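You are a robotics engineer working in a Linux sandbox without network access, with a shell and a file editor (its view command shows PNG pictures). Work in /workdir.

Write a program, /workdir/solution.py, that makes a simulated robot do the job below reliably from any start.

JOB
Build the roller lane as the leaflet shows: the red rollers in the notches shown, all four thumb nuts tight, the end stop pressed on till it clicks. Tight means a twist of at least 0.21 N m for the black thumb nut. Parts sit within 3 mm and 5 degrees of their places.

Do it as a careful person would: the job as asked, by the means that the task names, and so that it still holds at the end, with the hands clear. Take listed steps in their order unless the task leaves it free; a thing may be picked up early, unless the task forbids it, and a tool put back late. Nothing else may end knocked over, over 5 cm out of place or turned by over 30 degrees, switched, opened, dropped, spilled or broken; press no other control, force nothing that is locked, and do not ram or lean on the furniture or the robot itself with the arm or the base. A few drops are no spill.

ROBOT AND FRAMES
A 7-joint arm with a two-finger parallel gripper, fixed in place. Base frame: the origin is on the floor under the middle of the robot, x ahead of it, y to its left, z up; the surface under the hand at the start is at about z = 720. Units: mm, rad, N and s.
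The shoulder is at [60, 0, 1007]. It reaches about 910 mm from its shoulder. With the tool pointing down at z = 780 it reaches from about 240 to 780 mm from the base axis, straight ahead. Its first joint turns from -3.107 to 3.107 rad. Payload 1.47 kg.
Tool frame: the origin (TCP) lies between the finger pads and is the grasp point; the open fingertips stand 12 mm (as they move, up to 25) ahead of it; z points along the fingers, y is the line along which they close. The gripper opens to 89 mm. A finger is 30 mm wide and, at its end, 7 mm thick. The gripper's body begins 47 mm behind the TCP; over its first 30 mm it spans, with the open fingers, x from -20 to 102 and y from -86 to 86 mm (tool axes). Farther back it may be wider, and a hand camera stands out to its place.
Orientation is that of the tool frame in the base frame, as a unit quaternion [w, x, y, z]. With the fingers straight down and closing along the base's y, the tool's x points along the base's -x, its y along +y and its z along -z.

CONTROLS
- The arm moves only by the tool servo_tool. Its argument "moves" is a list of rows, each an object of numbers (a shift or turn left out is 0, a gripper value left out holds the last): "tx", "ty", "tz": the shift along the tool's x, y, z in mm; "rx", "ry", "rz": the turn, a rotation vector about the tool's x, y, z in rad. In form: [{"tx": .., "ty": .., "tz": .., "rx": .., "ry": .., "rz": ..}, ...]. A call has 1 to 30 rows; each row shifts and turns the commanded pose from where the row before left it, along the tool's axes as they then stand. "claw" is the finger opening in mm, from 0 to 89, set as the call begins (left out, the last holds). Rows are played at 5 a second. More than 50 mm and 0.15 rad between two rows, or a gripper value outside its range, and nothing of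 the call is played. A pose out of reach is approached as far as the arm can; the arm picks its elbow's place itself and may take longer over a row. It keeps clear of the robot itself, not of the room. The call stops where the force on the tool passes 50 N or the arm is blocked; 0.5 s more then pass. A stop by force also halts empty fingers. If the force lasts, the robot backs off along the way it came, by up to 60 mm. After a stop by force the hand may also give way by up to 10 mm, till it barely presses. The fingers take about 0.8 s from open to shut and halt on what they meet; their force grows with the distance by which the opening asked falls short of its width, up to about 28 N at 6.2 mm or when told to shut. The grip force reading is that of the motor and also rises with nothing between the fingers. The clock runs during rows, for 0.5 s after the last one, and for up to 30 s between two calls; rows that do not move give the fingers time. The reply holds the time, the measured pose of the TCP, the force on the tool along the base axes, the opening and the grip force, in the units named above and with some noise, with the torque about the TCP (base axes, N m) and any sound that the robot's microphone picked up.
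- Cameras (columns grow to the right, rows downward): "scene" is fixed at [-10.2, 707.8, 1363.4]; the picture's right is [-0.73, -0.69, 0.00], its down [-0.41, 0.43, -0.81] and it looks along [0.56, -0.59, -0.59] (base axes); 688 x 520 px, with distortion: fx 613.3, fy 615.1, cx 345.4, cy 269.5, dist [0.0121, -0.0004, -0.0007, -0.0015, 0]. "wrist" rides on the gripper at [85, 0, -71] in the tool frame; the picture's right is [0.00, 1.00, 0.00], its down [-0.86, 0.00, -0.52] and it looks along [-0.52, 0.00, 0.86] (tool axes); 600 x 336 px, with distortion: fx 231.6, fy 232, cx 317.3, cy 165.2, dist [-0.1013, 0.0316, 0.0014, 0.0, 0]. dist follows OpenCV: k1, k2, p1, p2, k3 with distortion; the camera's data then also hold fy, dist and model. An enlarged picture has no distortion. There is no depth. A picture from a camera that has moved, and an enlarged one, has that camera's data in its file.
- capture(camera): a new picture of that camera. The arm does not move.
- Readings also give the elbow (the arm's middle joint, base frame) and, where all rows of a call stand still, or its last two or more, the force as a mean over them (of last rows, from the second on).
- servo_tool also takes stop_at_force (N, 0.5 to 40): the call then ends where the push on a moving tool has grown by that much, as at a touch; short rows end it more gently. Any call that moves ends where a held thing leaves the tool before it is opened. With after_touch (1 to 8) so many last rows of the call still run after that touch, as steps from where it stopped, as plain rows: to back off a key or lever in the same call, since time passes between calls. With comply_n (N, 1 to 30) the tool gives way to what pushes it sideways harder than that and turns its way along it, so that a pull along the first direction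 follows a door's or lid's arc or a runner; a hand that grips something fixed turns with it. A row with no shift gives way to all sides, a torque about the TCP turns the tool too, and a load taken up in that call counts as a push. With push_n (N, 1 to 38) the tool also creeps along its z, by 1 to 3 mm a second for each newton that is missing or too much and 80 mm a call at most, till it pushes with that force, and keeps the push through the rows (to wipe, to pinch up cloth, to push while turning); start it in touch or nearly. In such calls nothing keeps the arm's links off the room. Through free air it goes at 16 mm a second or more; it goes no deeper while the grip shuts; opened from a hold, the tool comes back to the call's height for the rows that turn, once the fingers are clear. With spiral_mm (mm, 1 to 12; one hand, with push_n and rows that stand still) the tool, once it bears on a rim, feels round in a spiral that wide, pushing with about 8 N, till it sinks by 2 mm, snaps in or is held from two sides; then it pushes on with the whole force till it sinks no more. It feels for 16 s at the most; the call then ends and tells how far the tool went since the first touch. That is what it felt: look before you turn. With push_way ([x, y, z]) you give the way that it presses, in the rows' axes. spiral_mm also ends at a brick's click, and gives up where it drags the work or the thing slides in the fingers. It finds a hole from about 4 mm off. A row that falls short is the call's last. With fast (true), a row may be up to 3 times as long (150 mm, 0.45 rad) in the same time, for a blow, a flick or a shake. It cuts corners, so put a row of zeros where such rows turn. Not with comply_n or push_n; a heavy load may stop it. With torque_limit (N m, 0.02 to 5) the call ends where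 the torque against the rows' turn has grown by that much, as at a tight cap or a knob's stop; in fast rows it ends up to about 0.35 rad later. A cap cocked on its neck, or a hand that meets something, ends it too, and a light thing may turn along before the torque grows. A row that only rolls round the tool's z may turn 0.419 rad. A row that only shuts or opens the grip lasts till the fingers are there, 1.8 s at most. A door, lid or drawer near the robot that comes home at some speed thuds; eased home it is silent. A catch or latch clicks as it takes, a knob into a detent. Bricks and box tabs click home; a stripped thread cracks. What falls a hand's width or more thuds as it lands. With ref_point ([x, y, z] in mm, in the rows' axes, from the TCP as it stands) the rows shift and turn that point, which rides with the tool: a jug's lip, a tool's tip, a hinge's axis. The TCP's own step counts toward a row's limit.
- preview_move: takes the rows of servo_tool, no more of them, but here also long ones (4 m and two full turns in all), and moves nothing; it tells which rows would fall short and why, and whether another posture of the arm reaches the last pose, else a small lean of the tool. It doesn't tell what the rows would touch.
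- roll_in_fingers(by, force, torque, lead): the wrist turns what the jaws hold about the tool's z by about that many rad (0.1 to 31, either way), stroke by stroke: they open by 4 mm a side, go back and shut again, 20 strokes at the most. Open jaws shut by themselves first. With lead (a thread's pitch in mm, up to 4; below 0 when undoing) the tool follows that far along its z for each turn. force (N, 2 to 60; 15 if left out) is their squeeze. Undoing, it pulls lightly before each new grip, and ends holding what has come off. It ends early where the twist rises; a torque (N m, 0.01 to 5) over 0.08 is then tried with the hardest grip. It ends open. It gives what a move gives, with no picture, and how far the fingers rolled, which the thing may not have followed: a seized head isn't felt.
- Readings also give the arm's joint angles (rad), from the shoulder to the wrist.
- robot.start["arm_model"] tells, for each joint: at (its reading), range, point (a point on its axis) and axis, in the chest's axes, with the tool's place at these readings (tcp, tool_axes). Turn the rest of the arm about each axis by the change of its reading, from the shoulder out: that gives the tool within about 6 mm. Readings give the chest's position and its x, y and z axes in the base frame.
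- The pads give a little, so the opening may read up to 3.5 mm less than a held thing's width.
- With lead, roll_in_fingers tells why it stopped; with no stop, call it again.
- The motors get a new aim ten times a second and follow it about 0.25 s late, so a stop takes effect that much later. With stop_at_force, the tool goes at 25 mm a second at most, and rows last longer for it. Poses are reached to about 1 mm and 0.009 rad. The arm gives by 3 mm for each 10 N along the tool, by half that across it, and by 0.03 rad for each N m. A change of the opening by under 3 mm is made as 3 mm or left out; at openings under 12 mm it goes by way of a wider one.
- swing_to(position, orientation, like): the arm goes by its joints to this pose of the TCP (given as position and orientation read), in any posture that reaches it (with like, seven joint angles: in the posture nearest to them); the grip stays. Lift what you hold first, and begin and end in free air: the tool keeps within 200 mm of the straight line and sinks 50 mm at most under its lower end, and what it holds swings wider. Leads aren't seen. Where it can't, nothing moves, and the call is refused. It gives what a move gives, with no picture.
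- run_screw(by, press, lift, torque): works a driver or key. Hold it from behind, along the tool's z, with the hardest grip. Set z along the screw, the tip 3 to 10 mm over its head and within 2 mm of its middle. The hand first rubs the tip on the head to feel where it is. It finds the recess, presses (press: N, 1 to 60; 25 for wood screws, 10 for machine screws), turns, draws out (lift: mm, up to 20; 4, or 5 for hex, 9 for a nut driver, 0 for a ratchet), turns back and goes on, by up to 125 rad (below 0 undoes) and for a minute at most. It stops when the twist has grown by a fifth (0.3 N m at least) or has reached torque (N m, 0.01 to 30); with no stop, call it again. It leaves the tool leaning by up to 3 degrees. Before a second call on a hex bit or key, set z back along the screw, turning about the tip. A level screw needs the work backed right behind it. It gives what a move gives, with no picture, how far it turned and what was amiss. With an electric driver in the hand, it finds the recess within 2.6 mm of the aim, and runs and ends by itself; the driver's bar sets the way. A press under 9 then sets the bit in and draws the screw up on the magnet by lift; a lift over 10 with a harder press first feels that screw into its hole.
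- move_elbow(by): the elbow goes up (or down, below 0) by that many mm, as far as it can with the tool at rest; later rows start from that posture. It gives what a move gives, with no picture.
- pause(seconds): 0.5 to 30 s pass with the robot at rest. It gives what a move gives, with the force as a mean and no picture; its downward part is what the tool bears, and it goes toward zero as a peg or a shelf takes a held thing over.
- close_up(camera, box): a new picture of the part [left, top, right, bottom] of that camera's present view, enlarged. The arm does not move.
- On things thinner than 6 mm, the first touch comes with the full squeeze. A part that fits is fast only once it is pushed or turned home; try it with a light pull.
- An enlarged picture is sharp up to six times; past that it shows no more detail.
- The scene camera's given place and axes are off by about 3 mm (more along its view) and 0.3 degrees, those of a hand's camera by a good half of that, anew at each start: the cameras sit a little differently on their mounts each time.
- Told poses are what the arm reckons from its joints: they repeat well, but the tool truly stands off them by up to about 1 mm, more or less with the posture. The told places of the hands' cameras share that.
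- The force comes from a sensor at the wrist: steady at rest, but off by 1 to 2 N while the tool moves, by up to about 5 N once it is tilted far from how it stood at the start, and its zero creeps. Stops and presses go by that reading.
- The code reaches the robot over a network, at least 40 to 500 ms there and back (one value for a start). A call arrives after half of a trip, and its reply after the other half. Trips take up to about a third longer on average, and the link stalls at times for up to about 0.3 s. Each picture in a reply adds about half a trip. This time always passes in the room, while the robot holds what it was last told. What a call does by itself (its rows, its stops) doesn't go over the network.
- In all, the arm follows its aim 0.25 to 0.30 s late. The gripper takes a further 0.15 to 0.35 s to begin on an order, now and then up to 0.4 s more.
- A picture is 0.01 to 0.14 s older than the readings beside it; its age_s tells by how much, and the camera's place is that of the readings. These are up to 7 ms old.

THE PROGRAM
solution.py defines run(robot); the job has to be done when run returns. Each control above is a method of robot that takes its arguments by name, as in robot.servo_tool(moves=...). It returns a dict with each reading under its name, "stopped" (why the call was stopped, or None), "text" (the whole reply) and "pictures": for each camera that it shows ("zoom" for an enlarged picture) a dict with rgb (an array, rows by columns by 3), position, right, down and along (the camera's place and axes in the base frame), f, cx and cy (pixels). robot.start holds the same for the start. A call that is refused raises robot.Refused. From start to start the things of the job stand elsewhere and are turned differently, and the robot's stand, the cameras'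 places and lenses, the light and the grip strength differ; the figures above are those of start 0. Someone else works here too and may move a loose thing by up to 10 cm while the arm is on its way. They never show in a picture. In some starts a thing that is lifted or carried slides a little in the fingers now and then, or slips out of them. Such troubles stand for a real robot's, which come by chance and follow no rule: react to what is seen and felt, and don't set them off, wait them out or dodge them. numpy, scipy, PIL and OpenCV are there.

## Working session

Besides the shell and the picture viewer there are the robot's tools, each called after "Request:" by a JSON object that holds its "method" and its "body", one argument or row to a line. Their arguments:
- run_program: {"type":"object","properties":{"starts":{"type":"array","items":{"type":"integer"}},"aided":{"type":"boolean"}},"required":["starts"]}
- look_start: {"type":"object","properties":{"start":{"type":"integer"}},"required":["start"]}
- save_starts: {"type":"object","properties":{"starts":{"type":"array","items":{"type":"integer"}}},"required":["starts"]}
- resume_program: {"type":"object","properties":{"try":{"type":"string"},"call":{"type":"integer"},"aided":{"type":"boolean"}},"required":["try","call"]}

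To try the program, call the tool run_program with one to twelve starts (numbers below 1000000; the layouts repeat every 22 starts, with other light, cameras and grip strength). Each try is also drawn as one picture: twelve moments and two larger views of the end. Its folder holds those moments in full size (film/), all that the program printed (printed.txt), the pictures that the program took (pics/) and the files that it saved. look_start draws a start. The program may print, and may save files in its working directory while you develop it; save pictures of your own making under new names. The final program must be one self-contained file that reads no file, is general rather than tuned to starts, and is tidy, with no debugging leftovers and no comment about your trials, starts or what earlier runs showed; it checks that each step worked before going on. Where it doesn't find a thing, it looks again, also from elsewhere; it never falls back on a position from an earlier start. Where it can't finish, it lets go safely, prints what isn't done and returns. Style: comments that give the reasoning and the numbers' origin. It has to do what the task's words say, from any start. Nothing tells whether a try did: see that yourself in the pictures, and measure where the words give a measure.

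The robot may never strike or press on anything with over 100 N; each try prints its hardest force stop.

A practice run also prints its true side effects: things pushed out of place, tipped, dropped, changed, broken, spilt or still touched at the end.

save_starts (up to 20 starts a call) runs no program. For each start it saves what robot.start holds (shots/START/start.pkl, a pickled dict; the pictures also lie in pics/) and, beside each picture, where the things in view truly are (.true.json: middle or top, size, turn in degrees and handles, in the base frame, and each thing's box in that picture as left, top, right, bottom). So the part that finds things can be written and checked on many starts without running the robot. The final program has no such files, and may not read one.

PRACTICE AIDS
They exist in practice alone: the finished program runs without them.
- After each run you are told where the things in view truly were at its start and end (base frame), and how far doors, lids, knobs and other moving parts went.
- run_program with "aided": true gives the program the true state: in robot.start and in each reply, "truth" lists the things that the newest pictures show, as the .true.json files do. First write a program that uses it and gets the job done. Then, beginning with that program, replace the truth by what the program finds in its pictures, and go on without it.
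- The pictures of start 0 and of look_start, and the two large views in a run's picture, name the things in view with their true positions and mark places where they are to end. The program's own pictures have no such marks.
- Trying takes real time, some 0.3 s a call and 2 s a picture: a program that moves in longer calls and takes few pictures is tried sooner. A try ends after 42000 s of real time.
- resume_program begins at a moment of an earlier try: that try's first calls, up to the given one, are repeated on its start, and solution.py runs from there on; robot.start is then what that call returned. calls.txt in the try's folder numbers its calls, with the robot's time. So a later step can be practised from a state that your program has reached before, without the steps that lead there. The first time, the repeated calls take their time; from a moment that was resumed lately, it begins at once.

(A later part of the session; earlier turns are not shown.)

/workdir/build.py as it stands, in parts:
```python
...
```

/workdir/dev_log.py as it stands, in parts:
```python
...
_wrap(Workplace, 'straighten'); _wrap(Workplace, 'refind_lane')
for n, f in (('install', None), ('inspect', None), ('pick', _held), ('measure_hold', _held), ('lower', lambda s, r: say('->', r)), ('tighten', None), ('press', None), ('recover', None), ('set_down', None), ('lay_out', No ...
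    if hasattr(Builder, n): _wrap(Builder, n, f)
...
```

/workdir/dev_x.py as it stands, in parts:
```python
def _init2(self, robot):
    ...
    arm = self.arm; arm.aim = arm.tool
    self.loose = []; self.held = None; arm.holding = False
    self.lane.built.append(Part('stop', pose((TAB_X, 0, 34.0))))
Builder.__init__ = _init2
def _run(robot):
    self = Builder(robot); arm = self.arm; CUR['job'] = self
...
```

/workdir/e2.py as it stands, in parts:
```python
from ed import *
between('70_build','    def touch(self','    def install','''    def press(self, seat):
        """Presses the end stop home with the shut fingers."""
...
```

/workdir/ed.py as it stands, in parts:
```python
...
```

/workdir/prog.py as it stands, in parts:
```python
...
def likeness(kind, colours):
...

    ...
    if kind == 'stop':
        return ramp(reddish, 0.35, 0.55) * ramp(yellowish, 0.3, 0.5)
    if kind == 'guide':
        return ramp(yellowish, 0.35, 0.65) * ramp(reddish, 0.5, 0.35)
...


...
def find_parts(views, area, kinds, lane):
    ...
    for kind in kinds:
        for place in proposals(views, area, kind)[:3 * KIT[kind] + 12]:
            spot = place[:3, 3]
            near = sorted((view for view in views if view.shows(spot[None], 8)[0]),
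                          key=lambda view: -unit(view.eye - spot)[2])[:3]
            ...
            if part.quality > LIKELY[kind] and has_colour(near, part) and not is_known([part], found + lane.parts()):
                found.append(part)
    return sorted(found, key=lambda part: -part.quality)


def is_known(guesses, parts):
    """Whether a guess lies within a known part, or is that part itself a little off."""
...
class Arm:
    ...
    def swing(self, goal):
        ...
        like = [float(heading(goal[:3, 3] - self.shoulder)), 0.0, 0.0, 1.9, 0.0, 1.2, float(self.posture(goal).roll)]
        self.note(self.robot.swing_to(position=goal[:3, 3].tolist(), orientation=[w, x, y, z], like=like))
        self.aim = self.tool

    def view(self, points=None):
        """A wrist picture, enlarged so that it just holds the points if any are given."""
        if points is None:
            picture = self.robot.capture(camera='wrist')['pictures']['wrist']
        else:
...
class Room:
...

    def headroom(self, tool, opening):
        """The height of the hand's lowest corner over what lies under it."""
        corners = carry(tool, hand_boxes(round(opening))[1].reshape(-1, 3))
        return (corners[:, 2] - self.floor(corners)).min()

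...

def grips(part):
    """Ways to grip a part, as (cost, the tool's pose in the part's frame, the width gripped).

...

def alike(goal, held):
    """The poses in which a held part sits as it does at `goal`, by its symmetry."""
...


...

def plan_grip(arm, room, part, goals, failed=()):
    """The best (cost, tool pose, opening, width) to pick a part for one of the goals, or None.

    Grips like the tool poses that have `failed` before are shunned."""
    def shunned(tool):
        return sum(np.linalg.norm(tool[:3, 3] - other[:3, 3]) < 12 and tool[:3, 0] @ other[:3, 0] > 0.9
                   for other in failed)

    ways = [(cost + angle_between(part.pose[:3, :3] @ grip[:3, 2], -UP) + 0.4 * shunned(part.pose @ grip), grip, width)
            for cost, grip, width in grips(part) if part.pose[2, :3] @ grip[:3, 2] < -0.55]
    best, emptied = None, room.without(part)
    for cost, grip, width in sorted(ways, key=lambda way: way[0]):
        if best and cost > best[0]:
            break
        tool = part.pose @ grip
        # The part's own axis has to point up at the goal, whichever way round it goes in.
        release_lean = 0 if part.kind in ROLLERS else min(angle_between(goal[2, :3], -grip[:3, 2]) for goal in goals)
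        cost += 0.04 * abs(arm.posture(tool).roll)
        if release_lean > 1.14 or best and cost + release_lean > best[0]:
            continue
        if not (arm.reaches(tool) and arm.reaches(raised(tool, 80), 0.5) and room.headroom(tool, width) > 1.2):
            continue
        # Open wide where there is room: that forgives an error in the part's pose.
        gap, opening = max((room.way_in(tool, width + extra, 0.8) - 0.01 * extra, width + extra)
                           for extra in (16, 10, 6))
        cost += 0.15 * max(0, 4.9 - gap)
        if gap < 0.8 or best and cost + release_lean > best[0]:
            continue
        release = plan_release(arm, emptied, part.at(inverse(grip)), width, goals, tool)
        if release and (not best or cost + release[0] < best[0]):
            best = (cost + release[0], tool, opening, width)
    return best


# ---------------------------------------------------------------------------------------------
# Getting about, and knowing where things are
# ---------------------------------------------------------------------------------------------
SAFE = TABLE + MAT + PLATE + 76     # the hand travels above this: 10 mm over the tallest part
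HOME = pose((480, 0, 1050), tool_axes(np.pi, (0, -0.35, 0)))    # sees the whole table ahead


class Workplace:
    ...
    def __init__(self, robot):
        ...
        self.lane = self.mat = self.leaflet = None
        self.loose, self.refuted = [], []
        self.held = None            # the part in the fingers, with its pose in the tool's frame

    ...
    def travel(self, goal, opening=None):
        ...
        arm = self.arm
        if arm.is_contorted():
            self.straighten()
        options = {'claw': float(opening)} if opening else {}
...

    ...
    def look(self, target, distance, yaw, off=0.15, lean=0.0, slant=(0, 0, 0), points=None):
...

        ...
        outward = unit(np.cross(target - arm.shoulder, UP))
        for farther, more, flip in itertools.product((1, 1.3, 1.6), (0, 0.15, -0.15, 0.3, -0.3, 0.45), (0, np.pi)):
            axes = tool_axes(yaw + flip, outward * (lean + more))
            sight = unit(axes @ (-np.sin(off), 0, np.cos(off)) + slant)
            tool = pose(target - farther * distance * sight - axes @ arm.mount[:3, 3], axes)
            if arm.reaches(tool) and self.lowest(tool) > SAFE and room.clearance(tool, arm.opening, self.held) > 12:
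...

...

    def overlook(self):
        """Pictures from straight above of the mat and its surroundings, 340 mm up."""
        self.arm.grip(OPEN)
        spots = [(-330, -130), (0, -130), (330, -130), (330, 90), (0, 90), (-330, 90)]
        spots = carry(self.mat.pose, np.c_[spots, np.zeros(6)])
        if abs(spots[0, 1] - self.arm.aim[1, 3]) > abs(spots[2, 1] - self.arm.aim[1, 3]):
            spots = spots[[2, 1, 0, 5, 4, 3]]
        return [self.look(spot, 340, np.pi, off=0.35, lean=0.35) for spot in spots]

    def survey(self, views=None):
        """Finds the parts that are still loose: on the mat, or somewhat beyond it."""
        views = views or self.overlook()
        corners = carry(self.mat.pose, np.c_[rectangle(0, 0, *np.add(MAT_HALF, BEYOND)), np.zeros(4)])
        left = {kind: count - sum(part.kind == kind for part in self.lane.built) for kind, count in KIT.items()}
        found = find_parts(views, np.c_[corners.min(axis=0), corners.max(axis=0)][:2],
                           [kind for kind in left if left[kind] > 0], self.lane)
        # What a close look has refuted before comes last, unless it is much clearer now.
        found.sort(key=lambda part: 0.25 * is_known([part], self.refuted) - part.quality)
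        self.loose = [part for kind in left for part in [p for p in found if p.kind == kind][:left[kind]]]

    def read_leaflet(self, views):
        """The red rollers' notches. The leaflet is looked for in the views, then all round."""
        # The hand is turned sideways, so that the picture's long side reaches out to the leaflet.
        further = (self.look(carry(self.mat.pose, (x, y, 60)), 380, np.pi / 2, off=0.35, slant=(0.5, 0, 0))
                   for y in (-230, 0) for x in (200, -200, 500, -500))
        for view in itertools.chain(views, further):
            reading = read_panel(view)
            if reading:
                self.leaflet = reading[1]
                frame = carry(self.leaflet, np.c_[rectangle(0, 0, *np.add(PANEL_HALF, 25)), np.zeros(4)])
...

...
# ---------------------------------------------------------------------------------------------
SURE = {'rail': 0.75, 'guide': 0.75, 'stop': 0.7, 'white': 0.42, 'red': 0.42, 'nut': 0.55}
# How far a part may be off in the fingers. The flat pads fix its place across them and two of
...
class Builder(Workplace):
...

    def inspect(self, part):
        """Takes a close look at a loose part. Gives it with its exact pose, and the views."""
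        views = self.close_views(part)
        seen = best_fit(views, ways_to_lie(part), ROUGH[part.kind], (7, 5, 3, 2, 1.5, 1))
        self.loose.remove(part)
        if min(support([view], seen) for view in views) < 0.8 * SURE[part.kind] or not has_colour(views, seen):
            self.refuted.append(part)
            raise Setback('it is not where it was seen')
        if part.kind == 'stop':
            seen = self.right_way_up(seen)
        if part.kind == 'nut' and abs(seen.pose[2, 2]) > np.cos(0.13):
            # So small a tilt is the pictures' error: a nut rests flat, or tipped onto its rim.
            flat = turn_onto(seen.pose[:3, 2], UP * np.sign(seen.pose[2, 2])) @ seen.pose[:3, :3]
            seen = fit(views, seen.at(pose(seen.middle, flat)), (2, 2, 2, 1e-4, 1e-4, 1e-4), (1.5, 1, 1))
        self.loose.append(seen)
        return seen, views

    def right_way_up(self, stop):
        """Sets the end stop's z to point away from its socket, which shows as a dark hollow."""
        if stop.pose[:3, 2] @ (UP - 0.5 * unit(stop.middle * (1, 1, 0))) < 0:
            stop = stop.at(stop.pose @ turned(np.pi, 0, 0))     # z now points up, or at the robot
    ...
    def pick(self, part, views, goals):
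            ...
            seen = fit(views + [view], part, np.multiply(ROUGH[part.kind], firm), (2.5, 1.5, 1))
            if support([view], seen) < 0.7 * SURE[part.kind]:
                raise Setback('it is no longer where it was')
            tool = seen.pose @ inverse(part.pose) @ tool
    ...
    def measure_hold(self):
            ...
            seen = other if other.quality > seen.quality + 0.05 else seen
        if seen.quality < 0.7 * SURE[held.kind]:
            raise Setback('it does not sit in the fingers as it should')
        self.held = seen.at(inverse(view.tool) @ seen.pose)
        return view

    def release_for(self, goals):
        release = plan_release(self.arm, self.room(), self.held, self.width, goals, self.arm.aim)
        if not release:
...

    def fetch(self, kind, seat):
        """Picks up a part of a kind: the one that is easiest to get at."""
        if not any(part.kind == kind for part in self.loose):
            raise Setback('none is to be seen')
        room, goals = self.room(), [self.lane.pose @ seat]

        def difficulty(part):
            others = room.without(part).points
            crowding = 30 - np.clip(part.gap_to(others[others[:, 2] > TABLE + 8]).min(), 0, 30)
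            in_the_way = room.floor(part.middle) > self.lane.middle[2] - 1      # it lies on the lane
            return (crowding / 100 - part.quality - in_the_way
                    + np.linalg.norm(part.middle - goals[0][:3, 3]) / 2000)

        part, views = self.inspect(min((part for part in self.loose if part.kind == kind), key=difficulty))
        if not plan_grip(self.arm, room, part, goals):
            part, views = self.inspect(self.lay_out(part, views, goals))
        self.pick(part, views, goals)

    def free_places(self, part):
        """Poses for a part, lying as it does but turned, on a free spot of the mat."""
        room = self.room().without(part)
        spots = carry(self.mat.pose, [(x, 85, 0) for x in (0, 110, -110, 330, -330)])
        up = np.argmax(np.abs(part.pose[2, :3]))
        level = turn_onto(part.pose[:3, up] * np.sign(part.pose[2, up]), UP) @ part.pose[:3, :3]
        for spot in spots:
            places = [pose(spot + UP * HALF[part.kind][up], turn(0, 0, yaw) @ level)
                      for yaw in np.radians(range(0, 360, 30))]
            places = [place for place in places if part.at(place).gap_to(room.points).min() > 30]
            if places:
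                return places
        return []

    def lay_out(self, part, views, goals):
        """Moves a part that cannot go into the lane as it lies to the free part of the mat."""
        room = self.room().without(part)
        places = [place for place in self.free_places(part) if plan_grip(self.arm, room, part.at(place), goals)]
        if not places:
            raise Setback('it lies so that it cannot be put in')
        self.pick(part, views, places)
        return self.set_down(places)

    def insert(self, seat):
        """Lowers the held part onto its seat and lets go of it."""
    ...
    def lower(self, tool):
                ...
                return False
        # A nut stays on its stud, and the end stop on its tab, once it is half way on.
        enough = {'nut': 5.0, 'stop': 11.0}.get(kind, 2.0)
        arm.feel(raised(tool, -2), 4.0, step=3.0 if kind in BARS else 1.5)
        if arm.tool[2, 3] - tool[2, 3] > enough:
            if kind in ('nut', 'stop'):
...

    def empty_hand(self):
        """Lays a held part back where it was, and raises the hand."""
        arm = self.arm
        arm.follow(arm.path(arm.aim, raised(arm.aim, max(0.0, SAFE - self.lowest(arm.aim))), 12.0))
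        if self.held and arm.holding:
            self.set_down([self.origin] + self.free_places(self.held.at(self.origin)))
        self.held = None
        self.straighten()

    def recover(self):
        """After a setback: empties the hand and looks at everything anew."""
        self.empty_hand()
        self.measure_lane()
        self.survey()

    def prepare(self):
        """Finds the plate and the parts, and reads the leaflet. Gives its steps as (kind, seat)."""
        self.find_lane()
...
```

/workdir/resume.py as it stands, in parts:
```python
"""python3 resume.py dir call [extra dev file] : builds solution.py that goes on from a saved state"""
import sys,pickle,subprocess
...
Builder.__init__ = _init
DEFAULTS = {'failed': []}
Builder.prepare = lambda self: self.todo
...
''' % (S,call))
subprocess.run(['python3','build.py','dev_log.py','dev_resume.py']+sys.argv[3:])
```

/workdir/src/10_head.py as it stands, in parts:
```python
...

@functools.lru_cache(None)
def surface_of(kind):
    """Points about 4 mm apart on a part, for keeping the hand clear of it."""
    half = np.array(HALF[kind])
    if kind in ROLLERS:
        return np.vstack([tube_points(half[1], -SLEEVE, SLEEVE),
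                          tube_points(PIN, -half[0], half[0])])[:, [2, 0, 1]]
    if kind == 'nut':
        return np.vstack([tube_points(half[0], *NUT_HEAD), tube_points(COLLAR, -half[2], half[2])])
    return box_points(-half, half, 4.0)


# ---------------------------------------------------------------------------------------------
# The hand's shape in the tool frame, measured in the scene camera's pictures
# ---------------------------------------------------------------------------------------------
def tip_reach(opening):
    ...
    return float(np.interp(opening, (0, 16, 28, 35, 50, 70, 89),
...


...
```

```bash
cd /workdir && cp -r src src_bak2 && cat > /tmp/e.py <<'EOF'
from ed import *
# ---- find
sub('30_find',
("        return ramp(reddish, 0.35, 0.55) * ramp(yellowish, 0.3, 0.5)\n",
 "        return (ramp(reddish, 0.2, 0.4) * ramp(yellowish - 0.3 * reddish, 0, 0.1)\n"
 "                * ramp(2 * reddish - yellowish, 0, 0.2))\n"),
("""        for place in proposals(views, area, kind)[:3 * KIT[kind] + 12]:
            spot = place[:3, 3]
""","""        fits_left = 4 * KIT[kind] + 16
        for place in proposals(views, area, kind):
            spot = place[:3, 3]
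"""),
("""                found.append(part)
    return sorted""","""                found.append(part)
            fits_left -= 1
            if not fits_left:
                break
    return sorted"""))
# ---- arm
sub('40_arm',("""        self.note(self.robot.swing_to(position=goal[:3, 3].tolist(), orientation=[w, x, y, z], like=like))
        self.aim = self.tool
""","""        try:
            self.note(self.robot.swing_to(position=goal[:3, 3].tolist(), orientation=[w, x, y, z],
                                          like=like))
            self.aim = self.tool
        except self.robot.Refused:      # rows get there too, though in the present posture
            self.move(goal)
"""))
# ---- plan
between('50_plan','def grips(part):','def alike','''@functools.lru_cache(None)
def grips(kind):
    """Ways to grip a kind of part, as arrays: costs, the tool's poses in its frame, and widths.

    The fingers close along an axis of the part and may lean about that axis. Their tips go a
    depth past a point of the part, which may lie aside from the pads' middle."""
    half, flips = HALF[kind], (0, np.pi)
    if kind in BARS:        # near the middle, and on a rail between two notches
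        ways = [(0.02 * (20 - depth) + abs(along) / 50, turn(0, 0, flip), 0, (along, 0, half[2]), 0, depth, 16)
                for flip in flips for depth in (18, 13, 10, 8, 6.5) for along in (0, -38, 38)]
    elif kind in ROLLERS:   # the tips just past the axis, since the lane has no room for more
        ways = [(abs(along) / 100 + abs(roll) + 0.1 * (4.5 - depth), turn(roll, 0, 0) @ turn(0, 0, flip),
                 lean, (along, 0, 0), 0, depth, 24)
                for flip in flips for roll in (0, -0.15, 0.15, -0.3, 0.3, -0.42, 0.42)
                for lean in 0.075 * np.arange(-12, 13) for along in (0, -15, 15, -30, 30, -45, 45)
                for depth in (4.5, 2.5, 1, -1, -3) if depth + 10 * abs(np.sin(lean)) > 2]
    elif kind == 'nut':
        ways = [(0.06 * (7.5 - depth) + abs(aside) / 40, turn(0, 0, spin), lean,
                 (0, 0, np.mean(NUT_HEAD)), aside, depth, 28)
                for spin in np.radians(range(0, 360, 15)) for lean in np.radians(range(-180, 180, 6))
                for aside in (0, -7, 7, -11, 11) for depth in (7.5, 5, 3, 1.5)]
    else:                   # the end stop: across its width or its thickness, best near its top
        ways = [(0.03 * (10 - depth) + (20 - height) / 50, turn(0, 0, quarter * np.pi / 2), lean,
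                 (0, 0, height), 0, depth, 2 * half[1 - quarter % 2])
                for quarter in range(4) for lean in np.radians(np.arange(-180, 180, 7.5))
                for height in (20, 10, 0) for depth in (10, 5, 0)]
        ways += [(0.3 + 0.03 * (10 - depth) + abs(along) / 50, turn(flip + np.pi / 2, 0, 0), lean,
                  (0, along, 0), 0, depth, 2 * half[2])     # or end to end, only to move it
                 for flip in flips for lean in np.radians(np.arange(-180, 180, 7.5))
                 for along in (0, -12, 12) for depth in (10, 5, 0)]
    tools = []
    for _, facing, lean, point, aside, depth, width in ways:
        axes = facing @ turn(0, lean, 0) @ DOWN
        tools.append(pose(point + axes @ (aside, 0, depth - tip_reach(width)), axes))
    return np.array([way[0] for way in ways]), np.array(tools), np.array([way[-1] for way in ways])


def levelled(part):
    """A part's pose; that of a round one is turned about its axis until its y lies level."""
    x, y, z = part.pose[2, :3]
    if part.kind in ROLLERS:
        return part.pose @ turned(np.arctan2(-y, z), 0, 0)
    return part.pose @ turned(0, 0, np.arctan2(y, x)) if part.kind == 'nut' else part.pose


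''')
between('50_plan','def plan_grip(',None,'''def plan_grip(arm, room, part, goals, failed=()):
    """The best (cost, tool pose, opening, width) to pick a part for one of the goals, or None.

    Grips like the tool poses that have `failed` before are shunned."""
    costs, tools, widths = grips(part.kind)
    tools = levelled(part) @ tools
    in_part = inverse(part.pose) @ tools
    # Sift all grips at once by how far the hand leans and how low its tips go, here and there.
    tips = np.array([tip_reach(width) for width in widths])

    def lean_and_tips(where):
        up = np.einsum('j,njk->nk', where[2], in_part)
        drop = 15 * np.abs(up[:, 0]) + (widths / 2 + 7) * np.abs(up[:, 1]) - tips * up[:, 2]
        return np.where(up[:, 3] - drop > room.floor(where[:3, 3]), np.arccos(np.clip(-up[:, 2], -1, 1)), 9)

    lean, last_lean = lean_and_tips(part.pose), 0.0
    if part.kind not in ROLLERS:        # a roller can be set down however it is rolled
        ends = {tuple(np.round(where[2], 3)): where for goal in goals for where in alike(goal, part)}
        last_lean = np.min([lean_and_tips(where) for where in ends.values()], axis=0)
    costs = np.where((lean < 0.99) & (last_lean < 1.14), costs + lean + last_lean, np.inf)
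    for other in failed:
        near = np.linalg.norm(tools[:, :3, 3] - other[:3, 3], axis=1) < 12
        costs += 0.4 * (near & (tools[:, :3, 0] @ other[:3, 0] > 0.9))
    best, emptied, last_lean = (np.inf,), room.without(part), last_lean + 0 * lean
    for way in np.argsort(costs, kind='stable'):
        if costs[way] >= best[0]:
            break
        tool, width = tools[way], widths[way]
        if not (arm.reaches(tool) and arm.reaches(raised(tool, 80), 0.5)):
            continue
        # Open wide where there is room: that forgives an error in the part's pose.
        gap, opening = max(((room.way_in(tool, width + extra, 0.8) - 0.01 * extra, width + extra)
                            for extra in (16, 10, 6) if room.headroom(tool, width + extra, width) > 1.2),
                           default=(0, 0))
        cost = costs[way] + 0.04 * abs(arm.posture(tool).roll) + 0.15 * max(0, 4.9 - gap)
        if gap > 0.8 and cost < best[0]:
            release = plan_release(arm, emptied, part.at(inverse(in_part[way])), width, goals, tool)
            if release and cost - last_lean[way] + release[0] < best[0]:
                best = (cost - last_lean[way] + release[0], tool, opening, width)
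    return best if best[1:] else None
''')
sub('50_plan',('''    def headroom(self, tool, opening):
        """The height of the hand's lowest corner over what lies under it."""
        corners = carry(tool, hand_boxes(round(opening))[1].reshape(-1, 3))
''','''    def headroom(self, tool, *openings):
        """The height of the hand's lowest corner over what lies under it."""
        corners = carry(tool, np.vstack([hand_boxes(round(opening))[1] for opening in openings]))
'''))
# ---- job
sub('60_job',
("        self.loose, self.refuted = [], []\n",
 "        self.loose = []\n        self.doubtful, self.refuted = [], []    # what else looked like parts, and was not\n        self.surveys = 0\n"),
("        if arm.is_contorted():\n","        if arm.is_contorted() and not self.held:\n"),
("""        for farther, more, flip in itertools.product((1, 1.3, 1.6), (0, 0.15, -0.15, 0.3, -0.3, 0.45), (0, np.pi)):
            axes = tool_axes(yaw + flip, outward * (lean + more))
            sight = unit(axes @ (-np.sin(off), 0, np.cos(off)) + slant)
""","""        changes = sorted((2 * (farther - 1) + abs(more - 0.01) + awkward + 1 - share, farther, more, spin, share)
                         for farther in (1, 1.3, 1.6) for more in 0.15 * np.arange(-2, 7)
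                         for spin, awkward in ((0, 0), (np.pi, 0.01), (np.pi / 2, 0.8), (-np.pi / 2, 0.8))
                         for share in (1, 0.5, 0))
        for _, farther, more, spin, share in changes:
            axes = tool_axes(yaw + spin, outward * (lean + more))
            sight = unit(axes @ (-np.sin(off), 0, np.cos(off)) + np.multiply(share, slant))
"""))
between('60_job','    def overlook(self):','    def read_leaflet','''    def overlook(self):
        """Pictures from straight above of the mat and its surroundings, 340 mm up.

        Each further set is taken from other places, where glare and shadows fall differently."""
        self.arm.grip(OPEN)
        spots = [(-330, -130), (0, -130), (330, -130), (330, 90), (0, 90), (-330, 90)]
        aside = turn(0, 0, 2.4 * self.surveys) @ (0, 50 * bool(self.surveys), 0)
        spots = carry(self.mat.pose, np.c_[spots, np.zeros(6)] + aside)
        if abs(spots[0, 1] - self.arm.aim[1, 3]) > abs(spots[2, 1] - self.arm.aim[1, 3]):
            spots = spots[[2, 1, 0, 5, 4, 3]]
        self.surveys += 1
        return [self.look(spot, 340, np.pi, off=0.35, lean=0.35) for spot in spots]

    def survey(self, views=None):
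        """Finds the parts that are still loose: on the mat, or somewhat beyond it."""
        views = views or self.overlook()
        corners = carry(self.mat.pose, np.c_[rectangle(0, 0, *np.add(MAT_HALF, BEYOND)), np.zeros(4)])
        left = collections.Counter(KIT) - collections.Counter(part.kind for part in self.lane.built)
        found = find_parts(views, np.c_[corners.min(axis=0), corners.max(axis=0)][:2], left, self.lane)
        # What a close look has refuted before comes last, unless it is much clearer now.
        found.sort(key=lambda part: 0.25 * is_known([part], self.refuted) - part.quality)
        self.loose, self.doubtful = [], []
        for part in found:
            x, _, z = carry(inverse(self.leaflet), part.middle)
            if z > 0 or not LEAFLET[0][0] < x < LEAFLET[1][0]:      # else it is a drawing
                left[part.kind] -= 1
                (self.loose if left[part.kind] >= 0 else self.doubtful).append(part)

''')
# ---- build
sub('70_build',
("SURE = {'rail': 0.75, 'guide': 0.75, 'stop': 0.7, 'white': 0.42, 'red': 0.42, 'nut': 0.55}",
 "# The quality that a part has at the least in a close-up.\nSURE = {'rail': 0.75, 'guide': 0.75, 'stop': 0.7, 'white': 0.55, 'red': 0.55, 'nut': 0.72}"),
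("            if support([view], seen) < 0.7 * SURE[part.kind]:\n","            if support([view], seen) < 0.3:\n"),
("""        if seen.quality < 0.7 * SURE[held.kind]:
            raise Setback('it does not sit in the fingers as it should')
""","""        if seen.quality < 0.7 * SURE[held.kind]:
            raise Setback('it does not sit in the fingers as it should')
        miss = inverse(held.pose) @ seen.pose
        if held.kind == 'guide' and abs(miss[2, 3]) < 4.5 and abs(miss[2, 0]) < 0.025:
            # A dark fringe makes a guide look wider, and so nearer and tilted, by that much.
            seen.pose = held.pose @ pose((0, miss[1, 3], 0), turn(0, 0, heading(miss[:3, 0])))
"""),
("""        enough = {'nut': 5.0, 'stop': 11.0}.get(kind, 2.0)
        arm.feel(raised(tool, -2), 4.0, step=3.0 if kind in BARS else 1.5)
""","""        enough = {'nut': 5.0, 'stop': 11.0, 'rail': 6.0, 'guide': 6.0}.get(kind, 2.0)
        arm.feel(raised(tool, -2), 4.0, step=3.0 if kind in BARS else 1.5)
"""),
("        # A nut stays on its stud, and the end stop on its tab, once it is half way on.\n",
 "        # Once they are half way on, a bar or nut stays on its studs and the end stop on its tab.\n"),
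)
between('70_build','    def inspect(self','    def right_way_up','''    def inspect(self, part):
        """Takes a close look at a loose part. Gives it with its exact pose, and the views."""
        views = self.close_views(part)
        seen = best_fit(views, ways_to_lie(part), ROUGH[part.kind], (7, 5, 3, 2, 1.5, 1))
        self.loose = [other for other in self.loose if other is not part]
        if min(support([view], seen) for view in views) < 0.8 * SURE[part.kind] or not has_colour(views, seen):
            self.refuted.append(part)
            if part.quality > SURE[part.kind] + 0.1:    # it was plain to see, so it has been moved
                raise Setback('it is not where it was seen')
            return None, views
        if part.kind == 'stop':
            seen = self.right_way_up(seen)
        if part.kind == 'nut' and abs(seen.pose[2, 2]) > np.cos(0.13):
            # So small a tilt is the pictures' error: a nut rests flat, or tipped onto its rim.
            flat = turn_onto(seen.pose[:3, 2], UP * np.sign(seen.pose[2, 2])) @ seen.pose[:3, :3]
            seen = fit(views, seen.at(pose(seen.middle, flat)), (2, 2, 2, 1e-4, 1e-4, 1e-4), (1.5, 1, 1))
        self.loose.append(seen)
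        return seen, views

''')
between('70_build','    def fetch(self','    def insert(','''    def fetch(self, kind, seat):
        """Picks up the handiest part of a kind, if need be after laying it down another way."""
        room, goals = self.room(), [self.lane.pose @ seat]

        def difficulty(part):
            others = room.without(part).points
            crowding = 30 - np.clip(part.gap_to(others[others[:, 2] > TABLE + 8]).min(), 0, 30)
            in_the_way = room.floor(part.middle) > self.lane.middle[2] - 1      # it lies on the lane
            return (crowding / 100 - part.quality - in_the_way
                    + np.linalg.norm(part.middle - goals[0][:3, 3]) / 2000)

        sure, doubtful = ([part for part in parts if part.kind == kind] for parts in (self.loose, self.doubtful))
        for part in sorted(sure, key=difficulty) + doubtful[:5]:
            for _ in range(5):      # turning a part right over takes two stops on the way
                part, views = self.inspect(part)
                if not part:
                    break
                if plan_grip(self.arm, self.room(), part, goals):
                    return self.pick(part, views, goals)
                places = self.stopover(part, goals)
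                if places:
                    self.pick(part, views, places)
                part = self.set_down(places) if places else self.drag_clear(part)
                if not part:
                    break
        raise Setback('none is to be seen where the hand can take it')

    def free_places(self, part, up):
        """For each free spot of the mat, a part's poses there with its axis `up` pointing up."""
        points = self.room().without(part).points
        height = np.abs(up) @ HALF[part.kind]
        for y, x in itertools.product((85, 130, 45), (0, 110, -110, 220, -220, 330, -330)):
            places = [pose(carry(self.mat.pose, (x, y, height)), turn(0, 0, yaw) @ turn_onto(up, UP))
                      for yaw in np.radians(range(0, 360, 30))]
            places = [place for place in places if part.at(place).gap_to(points).min() > 25
                      and np.ptp(self.room_floor(part.at(place))) == 0]
            if places:
                yield places

    def stopover(self, part, goals):
        """Free places to which a part can be moved now, and from which it can go on; or []."""
        arm, room = self.arm, self.room()
        ups = np.eye(3)[::-1] if part.kind in ('nut', 'stop') else [UP]
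        for onward in (goals, next(self.free_places(part, UP), goals)):
            for places in (places for up in ups for places in itertools.islice(self.free_places(part, up), 2)):
                if plan_grip(arm, room, part, places):
                    places = [place for place in places
                              if plan_grip(arm, room.without(part), part.at(place), onward)]
                    if places and plan_grip(arm, room, part, places):
                        return places
        return []

    def drag_clear(self, part):
        """Drags a part that leaves the fingers no room away from its neighbours, with the shut
        fingertips on its top. Gives it as it should lie then, or None if that cannot be done."""
        arm, room = self.arm, self.room().without(part)
        heights = part.surface()[:, 2]
        others = room.points[room.points[:, 2] > heights.min() + 3]
        top = part.middle * (1, 1, 0) + UP * (heights.max() + tip_reach(0))
        across = heading(part.pose[:3, 0]) + np.pi / 2
        step = 180 if part.kind in BARS + ROLLERS else 30
        way = max((turn(0, 0, across + angle)[:, 0] for angle in np.radians(range(0, 360, step))),
                  key=lambda way: part.at(shifted(part.pose, 14 * way)).gap_to(others).min())
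        for ahead, flip in itertools.product((-7, 0, 5, 10), (0, np.pi)):
            tool = pose(top + ahead * way, tool_axes(self.yaw_along(way) + flip))
            if arm.reaches(tool) and min(room.way_in(shifted(tool, way * on - 4 * UP), SHUT, 1) for on in (0, 28)) > 1:
                self.travel(raised(tool, 35), SHUT)
                arm.feel(raised(tool, -4), 3.0)
                pressed = raised(arm.aim, -3)       # about 5 N
                arm.move(pressed, shifted(pressed, 28 * way), step=4.0)
                arm.move(raised(arm.aim, APPROACH), step=20.0)
                # A roller rolls under the fingers, and so goes half as far as they do.
                part.pose = shifted(part.pose, way * (14 if part.kind in ROLLERS else 28))
                return part
        return None

''')
sub('70_build',("""            places = [place for place in places if part.at(place).gap_to(points).min() > 25
                      and np.ptp(self.room_floor(part.at(place))) == 0]
""","""            places = [place for place in places if part.at(place).gap_to(room.points).min() > 25
                      and np.ptp(room.floor(part.at(place).corners())) == 0]
"""),("        points = self.room().without(part).points\n        height = np.abs(up) @ HALF[part.kind]\n",
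"        room, height = self.room().without(part), np.abs(up) @ HALF[part.kind]\n"))
between('70_build','    def empty_hand(','    def recover(','''    def empty_hand(self):
        """Lays a held part back where it was or on a free spot, and raises the hand."""
        arm = self.arm
        arm.follow(arm.path(arm.aim, raised(arm.aim, max(0.0, SAFE - self.lowest(arm.aim))), 12.0))
        if self.held and arm.holding:
            lying = self.held.at(self.origin)
            places = [self.origin] + next(self.free_places(lying, UP), [])
            # If it has slid so deep into the fingers that they meet the table first, it drops a little.
            for drop in (0, 5, 12):
                goals = [raised(place, drop) for place in places]
                if plan_release(arm, self.room(), self.held, self.width, goals, arm.aim):
                    break
            self.set_down(goals)
        self.held = None
        self.straighten()

''')
sub('dev_log.py',("('lay_out', None)","('stopover', lambda s, r: say('->', len(r), r and (carry(inverse(s.lane.pose), r[0][:3, 3]), r[0][2, :3]))), ('drag_clear', None)"))
sub('resume.py',("DEFAULTS = {'failed': []}","DEFAULTS = {'failed': [], 'doubtful': [], 'surveys': 1}"))
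EOF
python3 /tmp/e.py && python3 build.py dev_log.py && python3 -c "
import time,solution as S
for k in ('rail','white','nut','stop'):
    t=time.time(); print(k,len(S.grips(k)[0]),round(time.time()-t,2))"
```

```text
rail 30 0.0
white 9800 0.33
nut 28800 0.86
stop 2592 0.06
```

```bash
cd /workdir && grep -c "def stopover" solution.py && cat > t22.py <<'EOF'
"""offline: can the planner take parts from many places?"""
from solution import *
import solution as S, sys, time
def state(run, pick):
    st=pickle.load(open(run+'/states.pkl','rb'))
    for k in sorted(st):
        b=thaw(st[k])
        if pick(b):
            b.doubtful=[]; b.surveys=1; CUR['arm']=b.arm; return b
def chain(b, part, goals):
    b.loose.append(part); out=[]
    try:
        b.travel=lambda *a,**k: None; b.arm.view=lambda *a: None
        try: b.close_views(part)
        except Setback: out.append('NOLOOK')
        for _ in range(4):
            g=plan_grip(b.arm,b.room(),part,goals)
            if g: out.append('go c%.2f l%.2f'%(g[0],angle_between(g[1][:3,2],-UP))); break
            places=b.stopover(part,goals)
            if not places: out.append('STUCK'); break
            g=plan_grip(b.arm,b.room(),part,places)
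            held=part.at(inverse(g[1])@part.pose)
            r=plan_release(b.arm,b.room().without(part),held,g[3],places,g[1])
            part.pose=r[1]@held.pose
            out.append('via(up%s w%d l%.2f/%.2f)'%(part.pose[2,:3].round().astype(int),g[3],angle_between(g[1][:3,2],-UP),angle_between(r[1][:3,2],-UP)))
    finally: b.loose.remove(part)
    return ' '.join(out)
def seat_of(b,kind):
    for k,s in b.todo:
        if k==kind: return [b.lane.pose@(raised(s,THREAD) if kind=='nut' else s)]
if __name__=='__main__':
    b=state('runs/020_start5',lambda b:len(b.todo)<=10 and b.todo[0][0]=='white')
    for p in [p for p in b.loose if p.kind=='white']:
        t=time.time(); b.loose.remove(p); print('white',carry(inverse(b.lane.pose),p.middle),chain(b,p,seat_of(b,'white')),round(time.time()-t,1)); b.loose.append(p)
    b=state('runs/020_start8',lambda b:len(b.todo)<=2)
    b.loose=[p for p in b.loose if p.kind!='nut']
    for xy in ((0,150),(330,-50),(-330,-50),(-300,250)):
      for name,R,h in (('headdown',turn(np.pi,0,0),8.25),('rim',turn(0,0,1)@turn(np.pi/2,0,0),14),('rim2',turn(0,0,-.5)@turn(np.pi/2,0,0),14)):
        spot=carry(b.lane.pose,xy+(0,)); spot[2]=b.room().floor(spot)+h
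        t=time.time(); print(name,xy,chain(b,Part('nut',pose(spot,R)),seat_of(b,'nut')),round(time.time()-t,1))
    for s in (2,10):
        b=state('runs/020_start%d'%s,lambda b:len(b.todo)==1 and any(p.kind=='stop' for p in b.loose))
        p=[p for p in b.loose if p.kind=='stop'][0]; b.loose.remove(p)
        for flip in (0,np.pi):
            t=time.time(); print('stop',s,carry(inverse(b.lane.pose),p.middle),p.pose[2,:3],chain(b,p.at(p.pose@turned(flip,0,0)),seat_of(b,'stop')),round(time.time()-t,1))
EOF
timeout 550 python3 t22.py
```

```text
1Traceback (most recent call last):
  File "/workdir/t22.py", line 34, in <module>
    t=time.time(); b.loose.remove(p); print('white',carry(inverse(b.lane.pose),p.middle),chain(b,p,seat_of(b,'white')),round(time.time()-t,1)); b.loose.append(p)
                                                                                         ~~~~~^^^^^^^^^^^^^^^^^^^^^^^^
  File "/workdir/t22.py", line 17, in chain
    g=plan_grip(b.arm,b.room(),part,goals)
  File "/workdir/solution.py", line 1180, in plan_grip
    gap, opening = max(((room.way_in(tool, width + extra, 0.8) - 0.01 * extra, width + extra)
                   ~~~^^^^^^^^^^^^^^^^^^^^^^^^^^^^^^^^^^^^^^^^^^^^^^^^^^^^^^^^^^^^^^^^^^^^^^^
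                        for extra in (16, 10, 6) if room.headroom(tool, width + extra, width) > 1.2),
                        ^^^^^^^^^^^^^^^^^^^^^^^^^^^^^^^^^^^^^^^^^^^^^^^^^^^^^^^^^^^^^^^^^^^^^^^^^^^^^
                       default=(0, 0))
                       ^^^^^^^^^^^^^^^
  File "/workdir/solution.py", line 1181, in <genexpr>
    for extra in (16, 10, 6) if room.headroom(tool, width + extra, width) > 1.2),
                                ~~~~~~~~~~~~~^^^^^^^^^^^^^^^^^^^^^^^^^^^^
  File "/workdir/solution.py", line 1060, in headroom
    return (corners[:, 2] - self.floor(corners)).min()
            ~~~~~~~~~~~~~~^~~~~~~~~~~~~~~~~~~~~
ValueError: operands could not be broadcast together with shapes (52,3) (52,8) 
```

```bash
cd /workdir && python3 - <<'EOF'
from ed import *
sub('50_plan',("""        corners = carry(tool, np.vstack([hand_boxes(round(opening))[1] for opening in openings]))
""","""        corners = np.array([hand_boxes(round(opening))[1] for opening in openings])
        corners = carry(tool, corners.reshape(-1, 3))
"""))
EOF
python3 build.py dev_log.py; timeout 550 python3 t22.py
```

```text
white [-390.35  -61.69    2.96] STUCK 2.7
white [359.85 272.91   6.93] go c0.42 l0.05 3.4
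white [-371.18  238.32   10.36] go c0.41 l0.05 3.1Traceback (most recent call last):
  File "/workdir/t22.py", line 36, in <module>
    b.loose=[p for p in b.loose if p.kind!='nut']
                        ^^^^^^^
AttributeError: 'NoneType' object has no attribute 'loose'
```

```bash
cd /workdir && cat > t23.py <<'EOF'
from t22 import *
b=state('runs/020_start5',lambda b:len(b.todo)<=10 and b.todo[0][0]=='white')
p=[p for p in b.loose if p.kind=='white'][0]
print(p.middle,p.pose[:3,0],b.lane.middle,b.arm.upper,b.arm.fore,b.arm.wrist_back,b.arm.wrist_aside,b.arm.shoulder)
c,T,w=grips('white'); T=levelled(p)@T; room=b.room()
R=[]
for i,t in enumerate(T):
    if t[2,2]<-0.55:
        s=b.arm.posture(t)
        if s.stretch>-10: R.append((s.stretch,room.headroom(t,30,24),b.arm.posture(raised(t,80)).stretch,s.twist,s.bend,s.roll,angle_between(t[:3,2],-UP),room.way_in(t,30,0)))
R=np.array(sorted(R,reverse=True)); print(len(R)); print(R[:3]); print(R[R[:,1]>1.2][:8])
EOF
python3 t23.py; python3 - <<'EOF'
import json,glob
for f in glob.glob('/workdir/shots/5/**/*scene*.true.json',recursive=True)[:1]:
    for t in json.load(open(f)) if isinstance(json.load(open(f)),list) else json.load(open(f)).get('things',[]):
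        print(str(t)[:160])
EOF
```

```text
[ 684.88 -521.11  733.71] [0.93 0.37 0.  ] [ 623.72 -130.67  730.66] 297.7007557934645 351.1647476612651 246.7886793788681 76.0625908737943 [  60.     0.  1007.1]
1722
[[51.24 -4.32 58.64  0.9   0.43  1.22  0.66  3.06]
 [51.24 -4.32 58.64  0.9   0.43 -1.93  0.66  3.06]
 [50.47 -4.95 57.21  0.71  0.39 -1.77  0.61  3.06]]
[[  1.44   1.37   1.61   0.36   0.98   1.75   0.4    3.07]
 [  1.44   1.37   1.61   0.36   0.98  -1.39   0.4    3.07]
 [ -3.78   1.38  -3.57   0.34   1.03   1.79   0.4    3.07]
 [ -3.78   1.38  -3.57   0.34   1.03  -1.35   0.4    3.07]
 [ -9.4    1.39  -9.14   0.34   1.03   1.81   0.4    3.07]
 [ -9.4    1.39  -9.14   0.34   1.03  -1.33   0.4    3.07]
 [ -9.9    1.62 -11.22   0.17   1.08   1.9    0.27   3.07]
 [ -9.9    1.62 -11.22   0.17   1.08  -1.24   0.27   3.07]]
{'name': 'notched rail', 'centre': [509.0, -130.0, 740.0], 'size': [440.0, 16.0, 28.0], 'yaw': -90.0, 'tilt': 0, 'foot_top_z': [726.0, 754.0], 'box': [340, 187,
{'name': 'yellow guide', 'centre': [427.0, -130.0, 734.0], 'size': [440.0, 16.0, 16.0], 'yaw': -90.0, 'tilt': 0, 'foot_top_z': [726.0, 742.0], 'box': [375, 210,
{'name': 'notched rail', 'centre': [468.0, -130.0, 740.0], 'size': [440.0, 16.0, 28.0], 'yaw': -90.0, 'tilt': 0, 'foot_top_z': [726.0, 754.0], 'box': [358, 196,
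{'name': 'yellow guide', 'centre': [387.0, -130.0, 734.0], 'size': [440.0, 16.0, 16.0], 'yaw': -90.0, 'tilt': 0, 'foot_top_z': [726.0, 742.0], 'box': [393, 220,
{'name': 'white roller', 'centre': [511.0, 210.0, 738.0], 'size': [154.0, 24.0, 24.0], 'yaw': -90.0, 'tilt': 2, 'foot_top_z': [726.0, 750.0], 'box': [255, 332, 
{'name': 'red brake roller', 'centre': [563.0, -470.0, 738.0], 'size': [154.0, 24.0, 24.0], 'yaw': -90.0, 'tilt': 2, 'foot_top_z': [726.0, 750.0], 'box': [482, 
{'name': 'white roller', 'centre': [352.0, 230.0, 732.0], 'size': [154.0, 24.0, 24.0], 'yaw': 91.0, 'tilt': 0, 'foot_top_z': [720.0, 744.0], 'box': [315, 401, 3
{'name': 'white roller', 'centre': [459.0, -470.0, 738.0], 'size': [154.0, 24.0, 24.0], 'yaw': -90.0, 'tilt': 2, 'foot_top_z': [726.0, 750.0], 'box': [523, 159,
{'name': 'red brake roller', 'centre': [563.0, 210.0, 738.0], 'size': [154.0, 24.0, 24.0], 'yaw': -90.0, 'tilt': 2, 'foot_top_z': [726.0, 750.0], 'box': [234, 3
{'name': 'white roller', 'centre': [684.0, -520.0, 738.0], 'size': [154.0, 24.0, 24.0], 'yaw': -158.0, 'tilt': 8, 'foot_top_z': [724.0, 751.0], 'box': [441, 111
{'name': 'white roller', 'centre': [459.0, 210.0, 738.0], 'size': [154.0, 24.0, 24.0], 'yaw': -90.0, 'tilt': 2, 'foot_top_z': [726.0, 750.0], 'box': [276, 350, 
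{'name': 'white roller', 'centre': [511.0, -470.0, 738.0], 'size': [154.0, 24.0, 24.0], 'yaw': -90.0, 'tilt': 2, 'foot_top_z': [726.0, 750.0], 'box': [502, 149,
{'name': 'white roller', 'centre': [615.0, 210.0, 738.0], 'size': [154.0, 24.0, 24.0], 'yaw': -90.0, 'tilt': 2, 'foot_top_z': [726.0, 750.0], 'box': [215, 297, 
{'name': 'white roller', 'centre': [384.0, -504.0, 738.0], 'size': [154.0, 24.0, 24.0], 'yaw': 93.0, 'tilt': 1, 'foot_top_z': [726.0, 750.0], 'box': [565, 168, 
{'name': 'black thumb nut', 'centre': [677.0, 142.0, 734.0], 'size': [28.0, 28.0, 16.0], 'yaw': -90.0, 'tilt': 0, 'foot_top_z': [726.0, 742.0], 'box': [251, 274
{'name': 'black thumb nut', 'centre': [677.0, 202.0, 734.0], 'size': [28.0, 28.0, 16.0], 'yaw': -90.0, 'tilt': 0, 'foot_top_z': [726.0, 742.0], 'box': [224, 294
```

```bash
cd /workdir && python3 - <<'EOF'
from ed import *
sub('10_head',("""    return float(np.interp(opening, (0, 16, 28, 35, 50, 70, 89),
                           (24.6, 25.2, 25.0, 24.6, 22.8, 18.8, 12.3)))""","""    return np.interp(opening, (0, 16, 28, 35, 50, 70, 89), (24.6, 25.2, 25.0, 24.6, 22.8, 18.8, 12.3))"""))
sub('50_plan',("    tips = np.array([tip_reach(width) for width in widths])\n","    tips = tip_reach(widths)\n"))
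EOF
python3 build.py dev_log.py; cat > t23.py <<'EOF'
from t22 import *
b=state('runs/020_start5',lambda b:len(b.todo)<=10 and b.todo[0][0]=='white')
b.loose=b.loose[:2]+[p for p in b.loose[2:] if p.kind!='white']
for xy in ((684,-520),(700,-540),(740,-430)):
  for yaw in (22,52,82,112,142,172):
    spot=np.r_[xy,0.]; spot[2]=b.room().floor(spot)+12
    p=Part('white',pose(spot,turn(0,0,np.radians(yaw))))
    t=time.time(); print(xy,yaw,chain(b,p,seat_of(b,'white')),round(time.time()-t,1))
EOF
timeout 500 python3 t23.py; python3 - <<'EOF'
import json,glob,numpy as np
for s in range(12):
  for f in glob.glob('/workdir/shots/%d/**/*scene*.true.json'%s,recursive=True)[:1]:
    J=json.load(open(f)); J=J if isinstance(J,list) else J.get('things',[])
    far=sorted(((np.hypot(t['centre'][0]-60,t['centre'][1]),t['name'],t['centre'],t['yaw']) for t in J if 'centre' in t and ('roller' in t['name'] or 'nut' in t['name'] or 'stop' in t['name']) and 'leaf' not in t['name']),reverse=True)[:2]
    print(s,[(round(a),n,c,y) for a,n,c,y in far])
EOF
```

```text
(684, -520) 22 go c1.91 l0.33 1.6
(684, -520) 52 STUCK 5.1
(684, -520) 82 go c1.89 l0.33 1.8
(684, -520) 112 go c1.42 l0.38 7.9
(684, -520) 142 go c1.22 l0.30 3.2
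(684, -520) 172 go c1.39 l0.38 4.0
(700, -540) 22 STUCK 5.1
(700, -540) 52 STUCK 5.0
(700, -540) 82 via(up[0 0 1] w24 l0.48/0.38) go c0.34 l0.00 22.3
(700, -540) 112 go c1.93 l0.53 8.5
(700, -540) 142 go c1.89 l0.53 4.0
(700, -540) 172 go c2.25 l0.53 4.3
(740, -430) 22 via(up[0 0 1] w24 l0.54/0.53) go c0.33 l0.00 26.6
(740, -430) 52 STUCK 5.6
(740, -430) 82 go c2.30 l0.48 1.5
(740, -430) 112 go c1.95 l0.47 3.5
(740, -430) 142 go c2.10 l0.38 3.5
(740, -430) 172 go c1.77 l0.38 2.9
0 [(682, 'black thumb nut', [672.0, 302.0, 731.0], -114.0), (667, 'black thumb nut', [627.0, 352.0, 734.0], -90.0)]
1 [(720, 'white roller', [585.0, -493.0, 738.0], -26.0), (582, 'red brake roller', [463.0, -420.0, 738.0], -90.0)]
2 [(682, 'black thumb nut', [671.0, 302.0, 731.0], -107.0), (623, 'black thumb nut', [610.0, 293.0, 734.0], -155.0)]
3 [(669, 'black thumb nut', [590.0, 408.0, 734.0], 119.0), (657, 'black thumb nut', [623.0, 339.0, 728.0], -74.0)]
4 [(761, 'black thumb nut', [723.0, 374.0, 728.0], -179.0), (761, 'black thumb nut', [697.0, 416.0, 734.0], 6.0)]
5 [(812, 'white roller', [684.0, -520.0, 738.0], -158.0), (688, 'red brake roller', [563.0, -470.0, 738.0], -90.0)]
6 [(692, 'white roller', [635.0, -385.0, 738.0], 34.0), (679, 'black thumb nut', [673.0, 293.0, 731.0], -134.0)]
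7 [(619, 'white roller', [515.0, -420.0, 738.0], -90.0), (592, 'black thumb nut', [622.0, 187.0, 731.0], -26.0)]
8 [(675, 'black thumb nut', [623.0, 372.0, 731.0], -14.0), (624, 'black thumb nut', [570.0, 360.0, 734.0], 63.0)]
9 [(717, 'black thumb nut', [709.0, 304.0, 734.0], -32.0), (667, 'white roller', [615.0, -370.0, 738.0], -90.0)]
10 [(632, 'black thumb nut', [621.0, 291.0, 731.0], 76.0), (629, 'white roller', [421.0, 515.0, 732.0], 178.0)]
11 [(678, 'black thumb nut', [694.0, 239.0, 734.0], -138.0), (673, 'black thumb nut', [665.0, 294.0, 734.0], -126.0)]
```

```bash
cd /workdir && python3 - <<'EOF'
s=open('t22.py').read()
i=s.index("    b=state('runs/020_start5'"); j=s.index("    b=state('runs/020_start8'")
s=s[:i]+s[j:]
s=s.replace("lambda b:len(b.todo)<=2)","lambda b:len(b.todo)<=3 and b.todo[0][0]=='nut')")
open('t22.py','w').write(s)
EOF
timeout 570 python3 t22.py
```

```text
Traceback (most recent call last):
  File "/workdir/t22.py", line 33, in <module>
    b.loose=[p for p in b.loose if p.kind!='nut']
                        ^^^^^^^
AttributeError: 'NoneType' object has no attribute 'loose'
```

```bash
cd /workdir && python3 - <<'EOF'
import pickle
for s in (8,2,10,9,3,5):
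    st=pickle.load(open('runs/020_start%d/states.pkl'%s,'rb'))
    print(s,[(k,len(st[k]['d']['todo']),'R' if st[k]['d'].get('in_recover') else '') for k in sorted(st)][-12:])
EOF
cat runs/020_start8/printed.txt | cut -c1-200
```

```text
8 [(525, 5, ''), (569, 4, ''), (582, 4, 'R'), (608, 4, ''), (620, 4, 'R'), (646, 4, ''), (686, 4, 'R'), (712, 4, ''), (720, 4, 'R'), (746, 4, ''), (750, 4, 'R'), (776, 4, '')]
2 [(720, 1, ''), (833, 1, ''), (839, 1, 'R'), (865, 1, ''), (871, 1, 'R'), (897, 1, ''), (903, 1, 'R'), (929, 1, ''), (935, 1, 'R'), (961, 1, ''), (967, 1, 'R'), (993, 1, '')]
10 [(830, 1, ''), (923, 1, ''), (927, 1, 'R'), (953, 1, ''), (957, 1, 'R'), (983, 1, ''), (987, 1, 'R'), (1013, 1, ''), (1017, 1, 'R'), (1043, 1, ''), (1047, 1, 'R'), (1073, 1, '')]
9 [(368, 8, ''), (392, 7, ''), (406, 7, 'R'), (437, 7, ''), (489, 7, 'R'), (520, 7, ''), (576, 7, 'R'), (607, 7, ''), (651, 7, 'R'), (682, 7, ''), (722, 7, 'R'), (753, 7, '')]
3 [(36, 19, ''), (53, 19, 'R'), (57, 19, 'R'), (61, 19, 'R'), (65, 19, 'R'), (69, 19, 'R')]
5 [(297, 11, ''), (321, 10, ''), (323, 10, 'R'), (349, 10, ''), (351, 10, 'R'), (377, 10, ''), (379, 10, 'R'), (405, 10, ''), (407, 10, 'R'), (433, 10, ''), (435, 10, 'R'), (461, 10, '')]
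yellow guide: the hand has no room to set it down
thumb nut: the fingers missed it
thumb nut: it slipped out of the fingers
thumb nut: it does not sit in its place
thumb nut: it is not where it was seen
thumb nut: it is not where it was seen
thumb nut: it is no longer where it was
Gave up at: thumb nut. Not built: thumb nut, thumb nut, thumb nut, end stop.
calls 786 real 3114
```

```bash
cd /workdir && sed -i "s/len(b.todo)<=3 and b.todo\[0\]\[0\]=='nut'/len(b.todo)==4/" t22.py && timeout 570 python3 t22.py
```

```text
headdown (0, 150) STUCK 1.5
rim (0, 150) go c2.87 l0.58 3.3
rim2 (0, 150) go c1.90 l0.52 2.3
headdown (330, -50) STUCK 0.6
rim (330, -50) via(up[0 1 0] w28 l0.26/0.00) go c2.27 l0.58 31.6
rim2 (330, -50) go c1.86 l0.52 2.3
headdown (-330, -50) STUCK 0.6
rim (-330, -50) via(up[0 1 0] w28 l0.00/0.00) go c2.27 l0.58 28.2
rim2 (-330, -50) go c1.89 l0.52 2.6
headdown (-300, 250) STUCK 0.6
rim (-300, 250) go c1.90 l0.52 0.9
rim2 (-300, 250) go c1.91 l0.52 2.5
stop 2 [398.71 -99.15   3.31] [ 0.99  0.14 -0.02] via(up[1 0 0] w66 l0.12/0.26) go c2.05 l0.65 28.6
stop 2 [398.71 -99.15   3.31] [ 0.99  0.14 -0.02] via(up[1 0 0] w66 l0.12/0.26) go c2.10 l0.65 28.9
stop 10 [388.33 -73.67   4.06] [ 1.   -0.    0.01] go c2.06 l0.65 0.4
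stop 10 [388.33 -73.67   4.06] [ 1.   -0.    0.01] via(up[1 0 0] w56 l0.01/0.00) go c2.10 l0.65 5.0
```

```bash
cd /workdir && cat > t23.py <<'EOF'
from t22 import *
b=state('runs/020_start8',lambda b:len(b.todo)==4)
b.loose=[p for p in b.loose if p.kind!='nut']
spot=carry(b.lane.pose,(0,150,0)); room=b.room(); spot[2]=room.floor(spot)+8.25
p=Part('nut',pose(spot,turn(np.pi,0,0)))
places=next(b.free_places(p,np.array([1.,0,0])))
print(len(places),places[0])
c,T,w=grips('nut'); T=levelled(p)@T
n=0
for i in np.argsort(c):
    t=T[i]; l=angle_between(t[:3,2],-UP)
    if 0.45<l<0.99 and room.headroom(t,28,34)>1.2:
        held=p.at(inverse(t)@p.pose)
        tools=[x@inverse(held.pose) for g in places for x in alike(g,held)]
        tools=[x for x in tools if x[2,2]<-0.42]
        print(round(c[i],2),round(l,2),room.headroom(t,28,34),b.arm.reaches(t),len(tools),max([room.headroom(x,28) for x in tools],default=None),plan_release(b.arm,room,held,28,places,t) is not None)
        n+=1
        if n>8: break
print(n)
EOF
python3 t23.py
```

```text
12 [[  0.     0.    -1.   357.19]
 [  0.     1.     0.    19.66]
 [  1.     0.     0.   739.56]
 [  0.     0.     0.     1.  ]]
0.64 0.52 2.025961894323359 True 60 -36.06048912510221 False
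0.64 0.73 1.5337603363484504 False 84 -8.070009381097293 False
0.64 0.63 1.760333499267631 True 60 -22.305901531057998 False
0.64 0.73 1.5337603363484504 False 84 -8.07000938109718 False
0.64 0.84 1.3487247885522038 False 84 -4.479162736475246 False
0.64 0.94 1.2072541440614941 False 84 -2.4629917840985627 False
0.64 0.73 1.5337603363484504 True 84 -6.292511104876098 False
0.64 0.52 2.025961894323359 True 60 -9.233710231313808 False
0.64 0.63 1.760333499267631 True 60 -7.883169465109518 False
9
```

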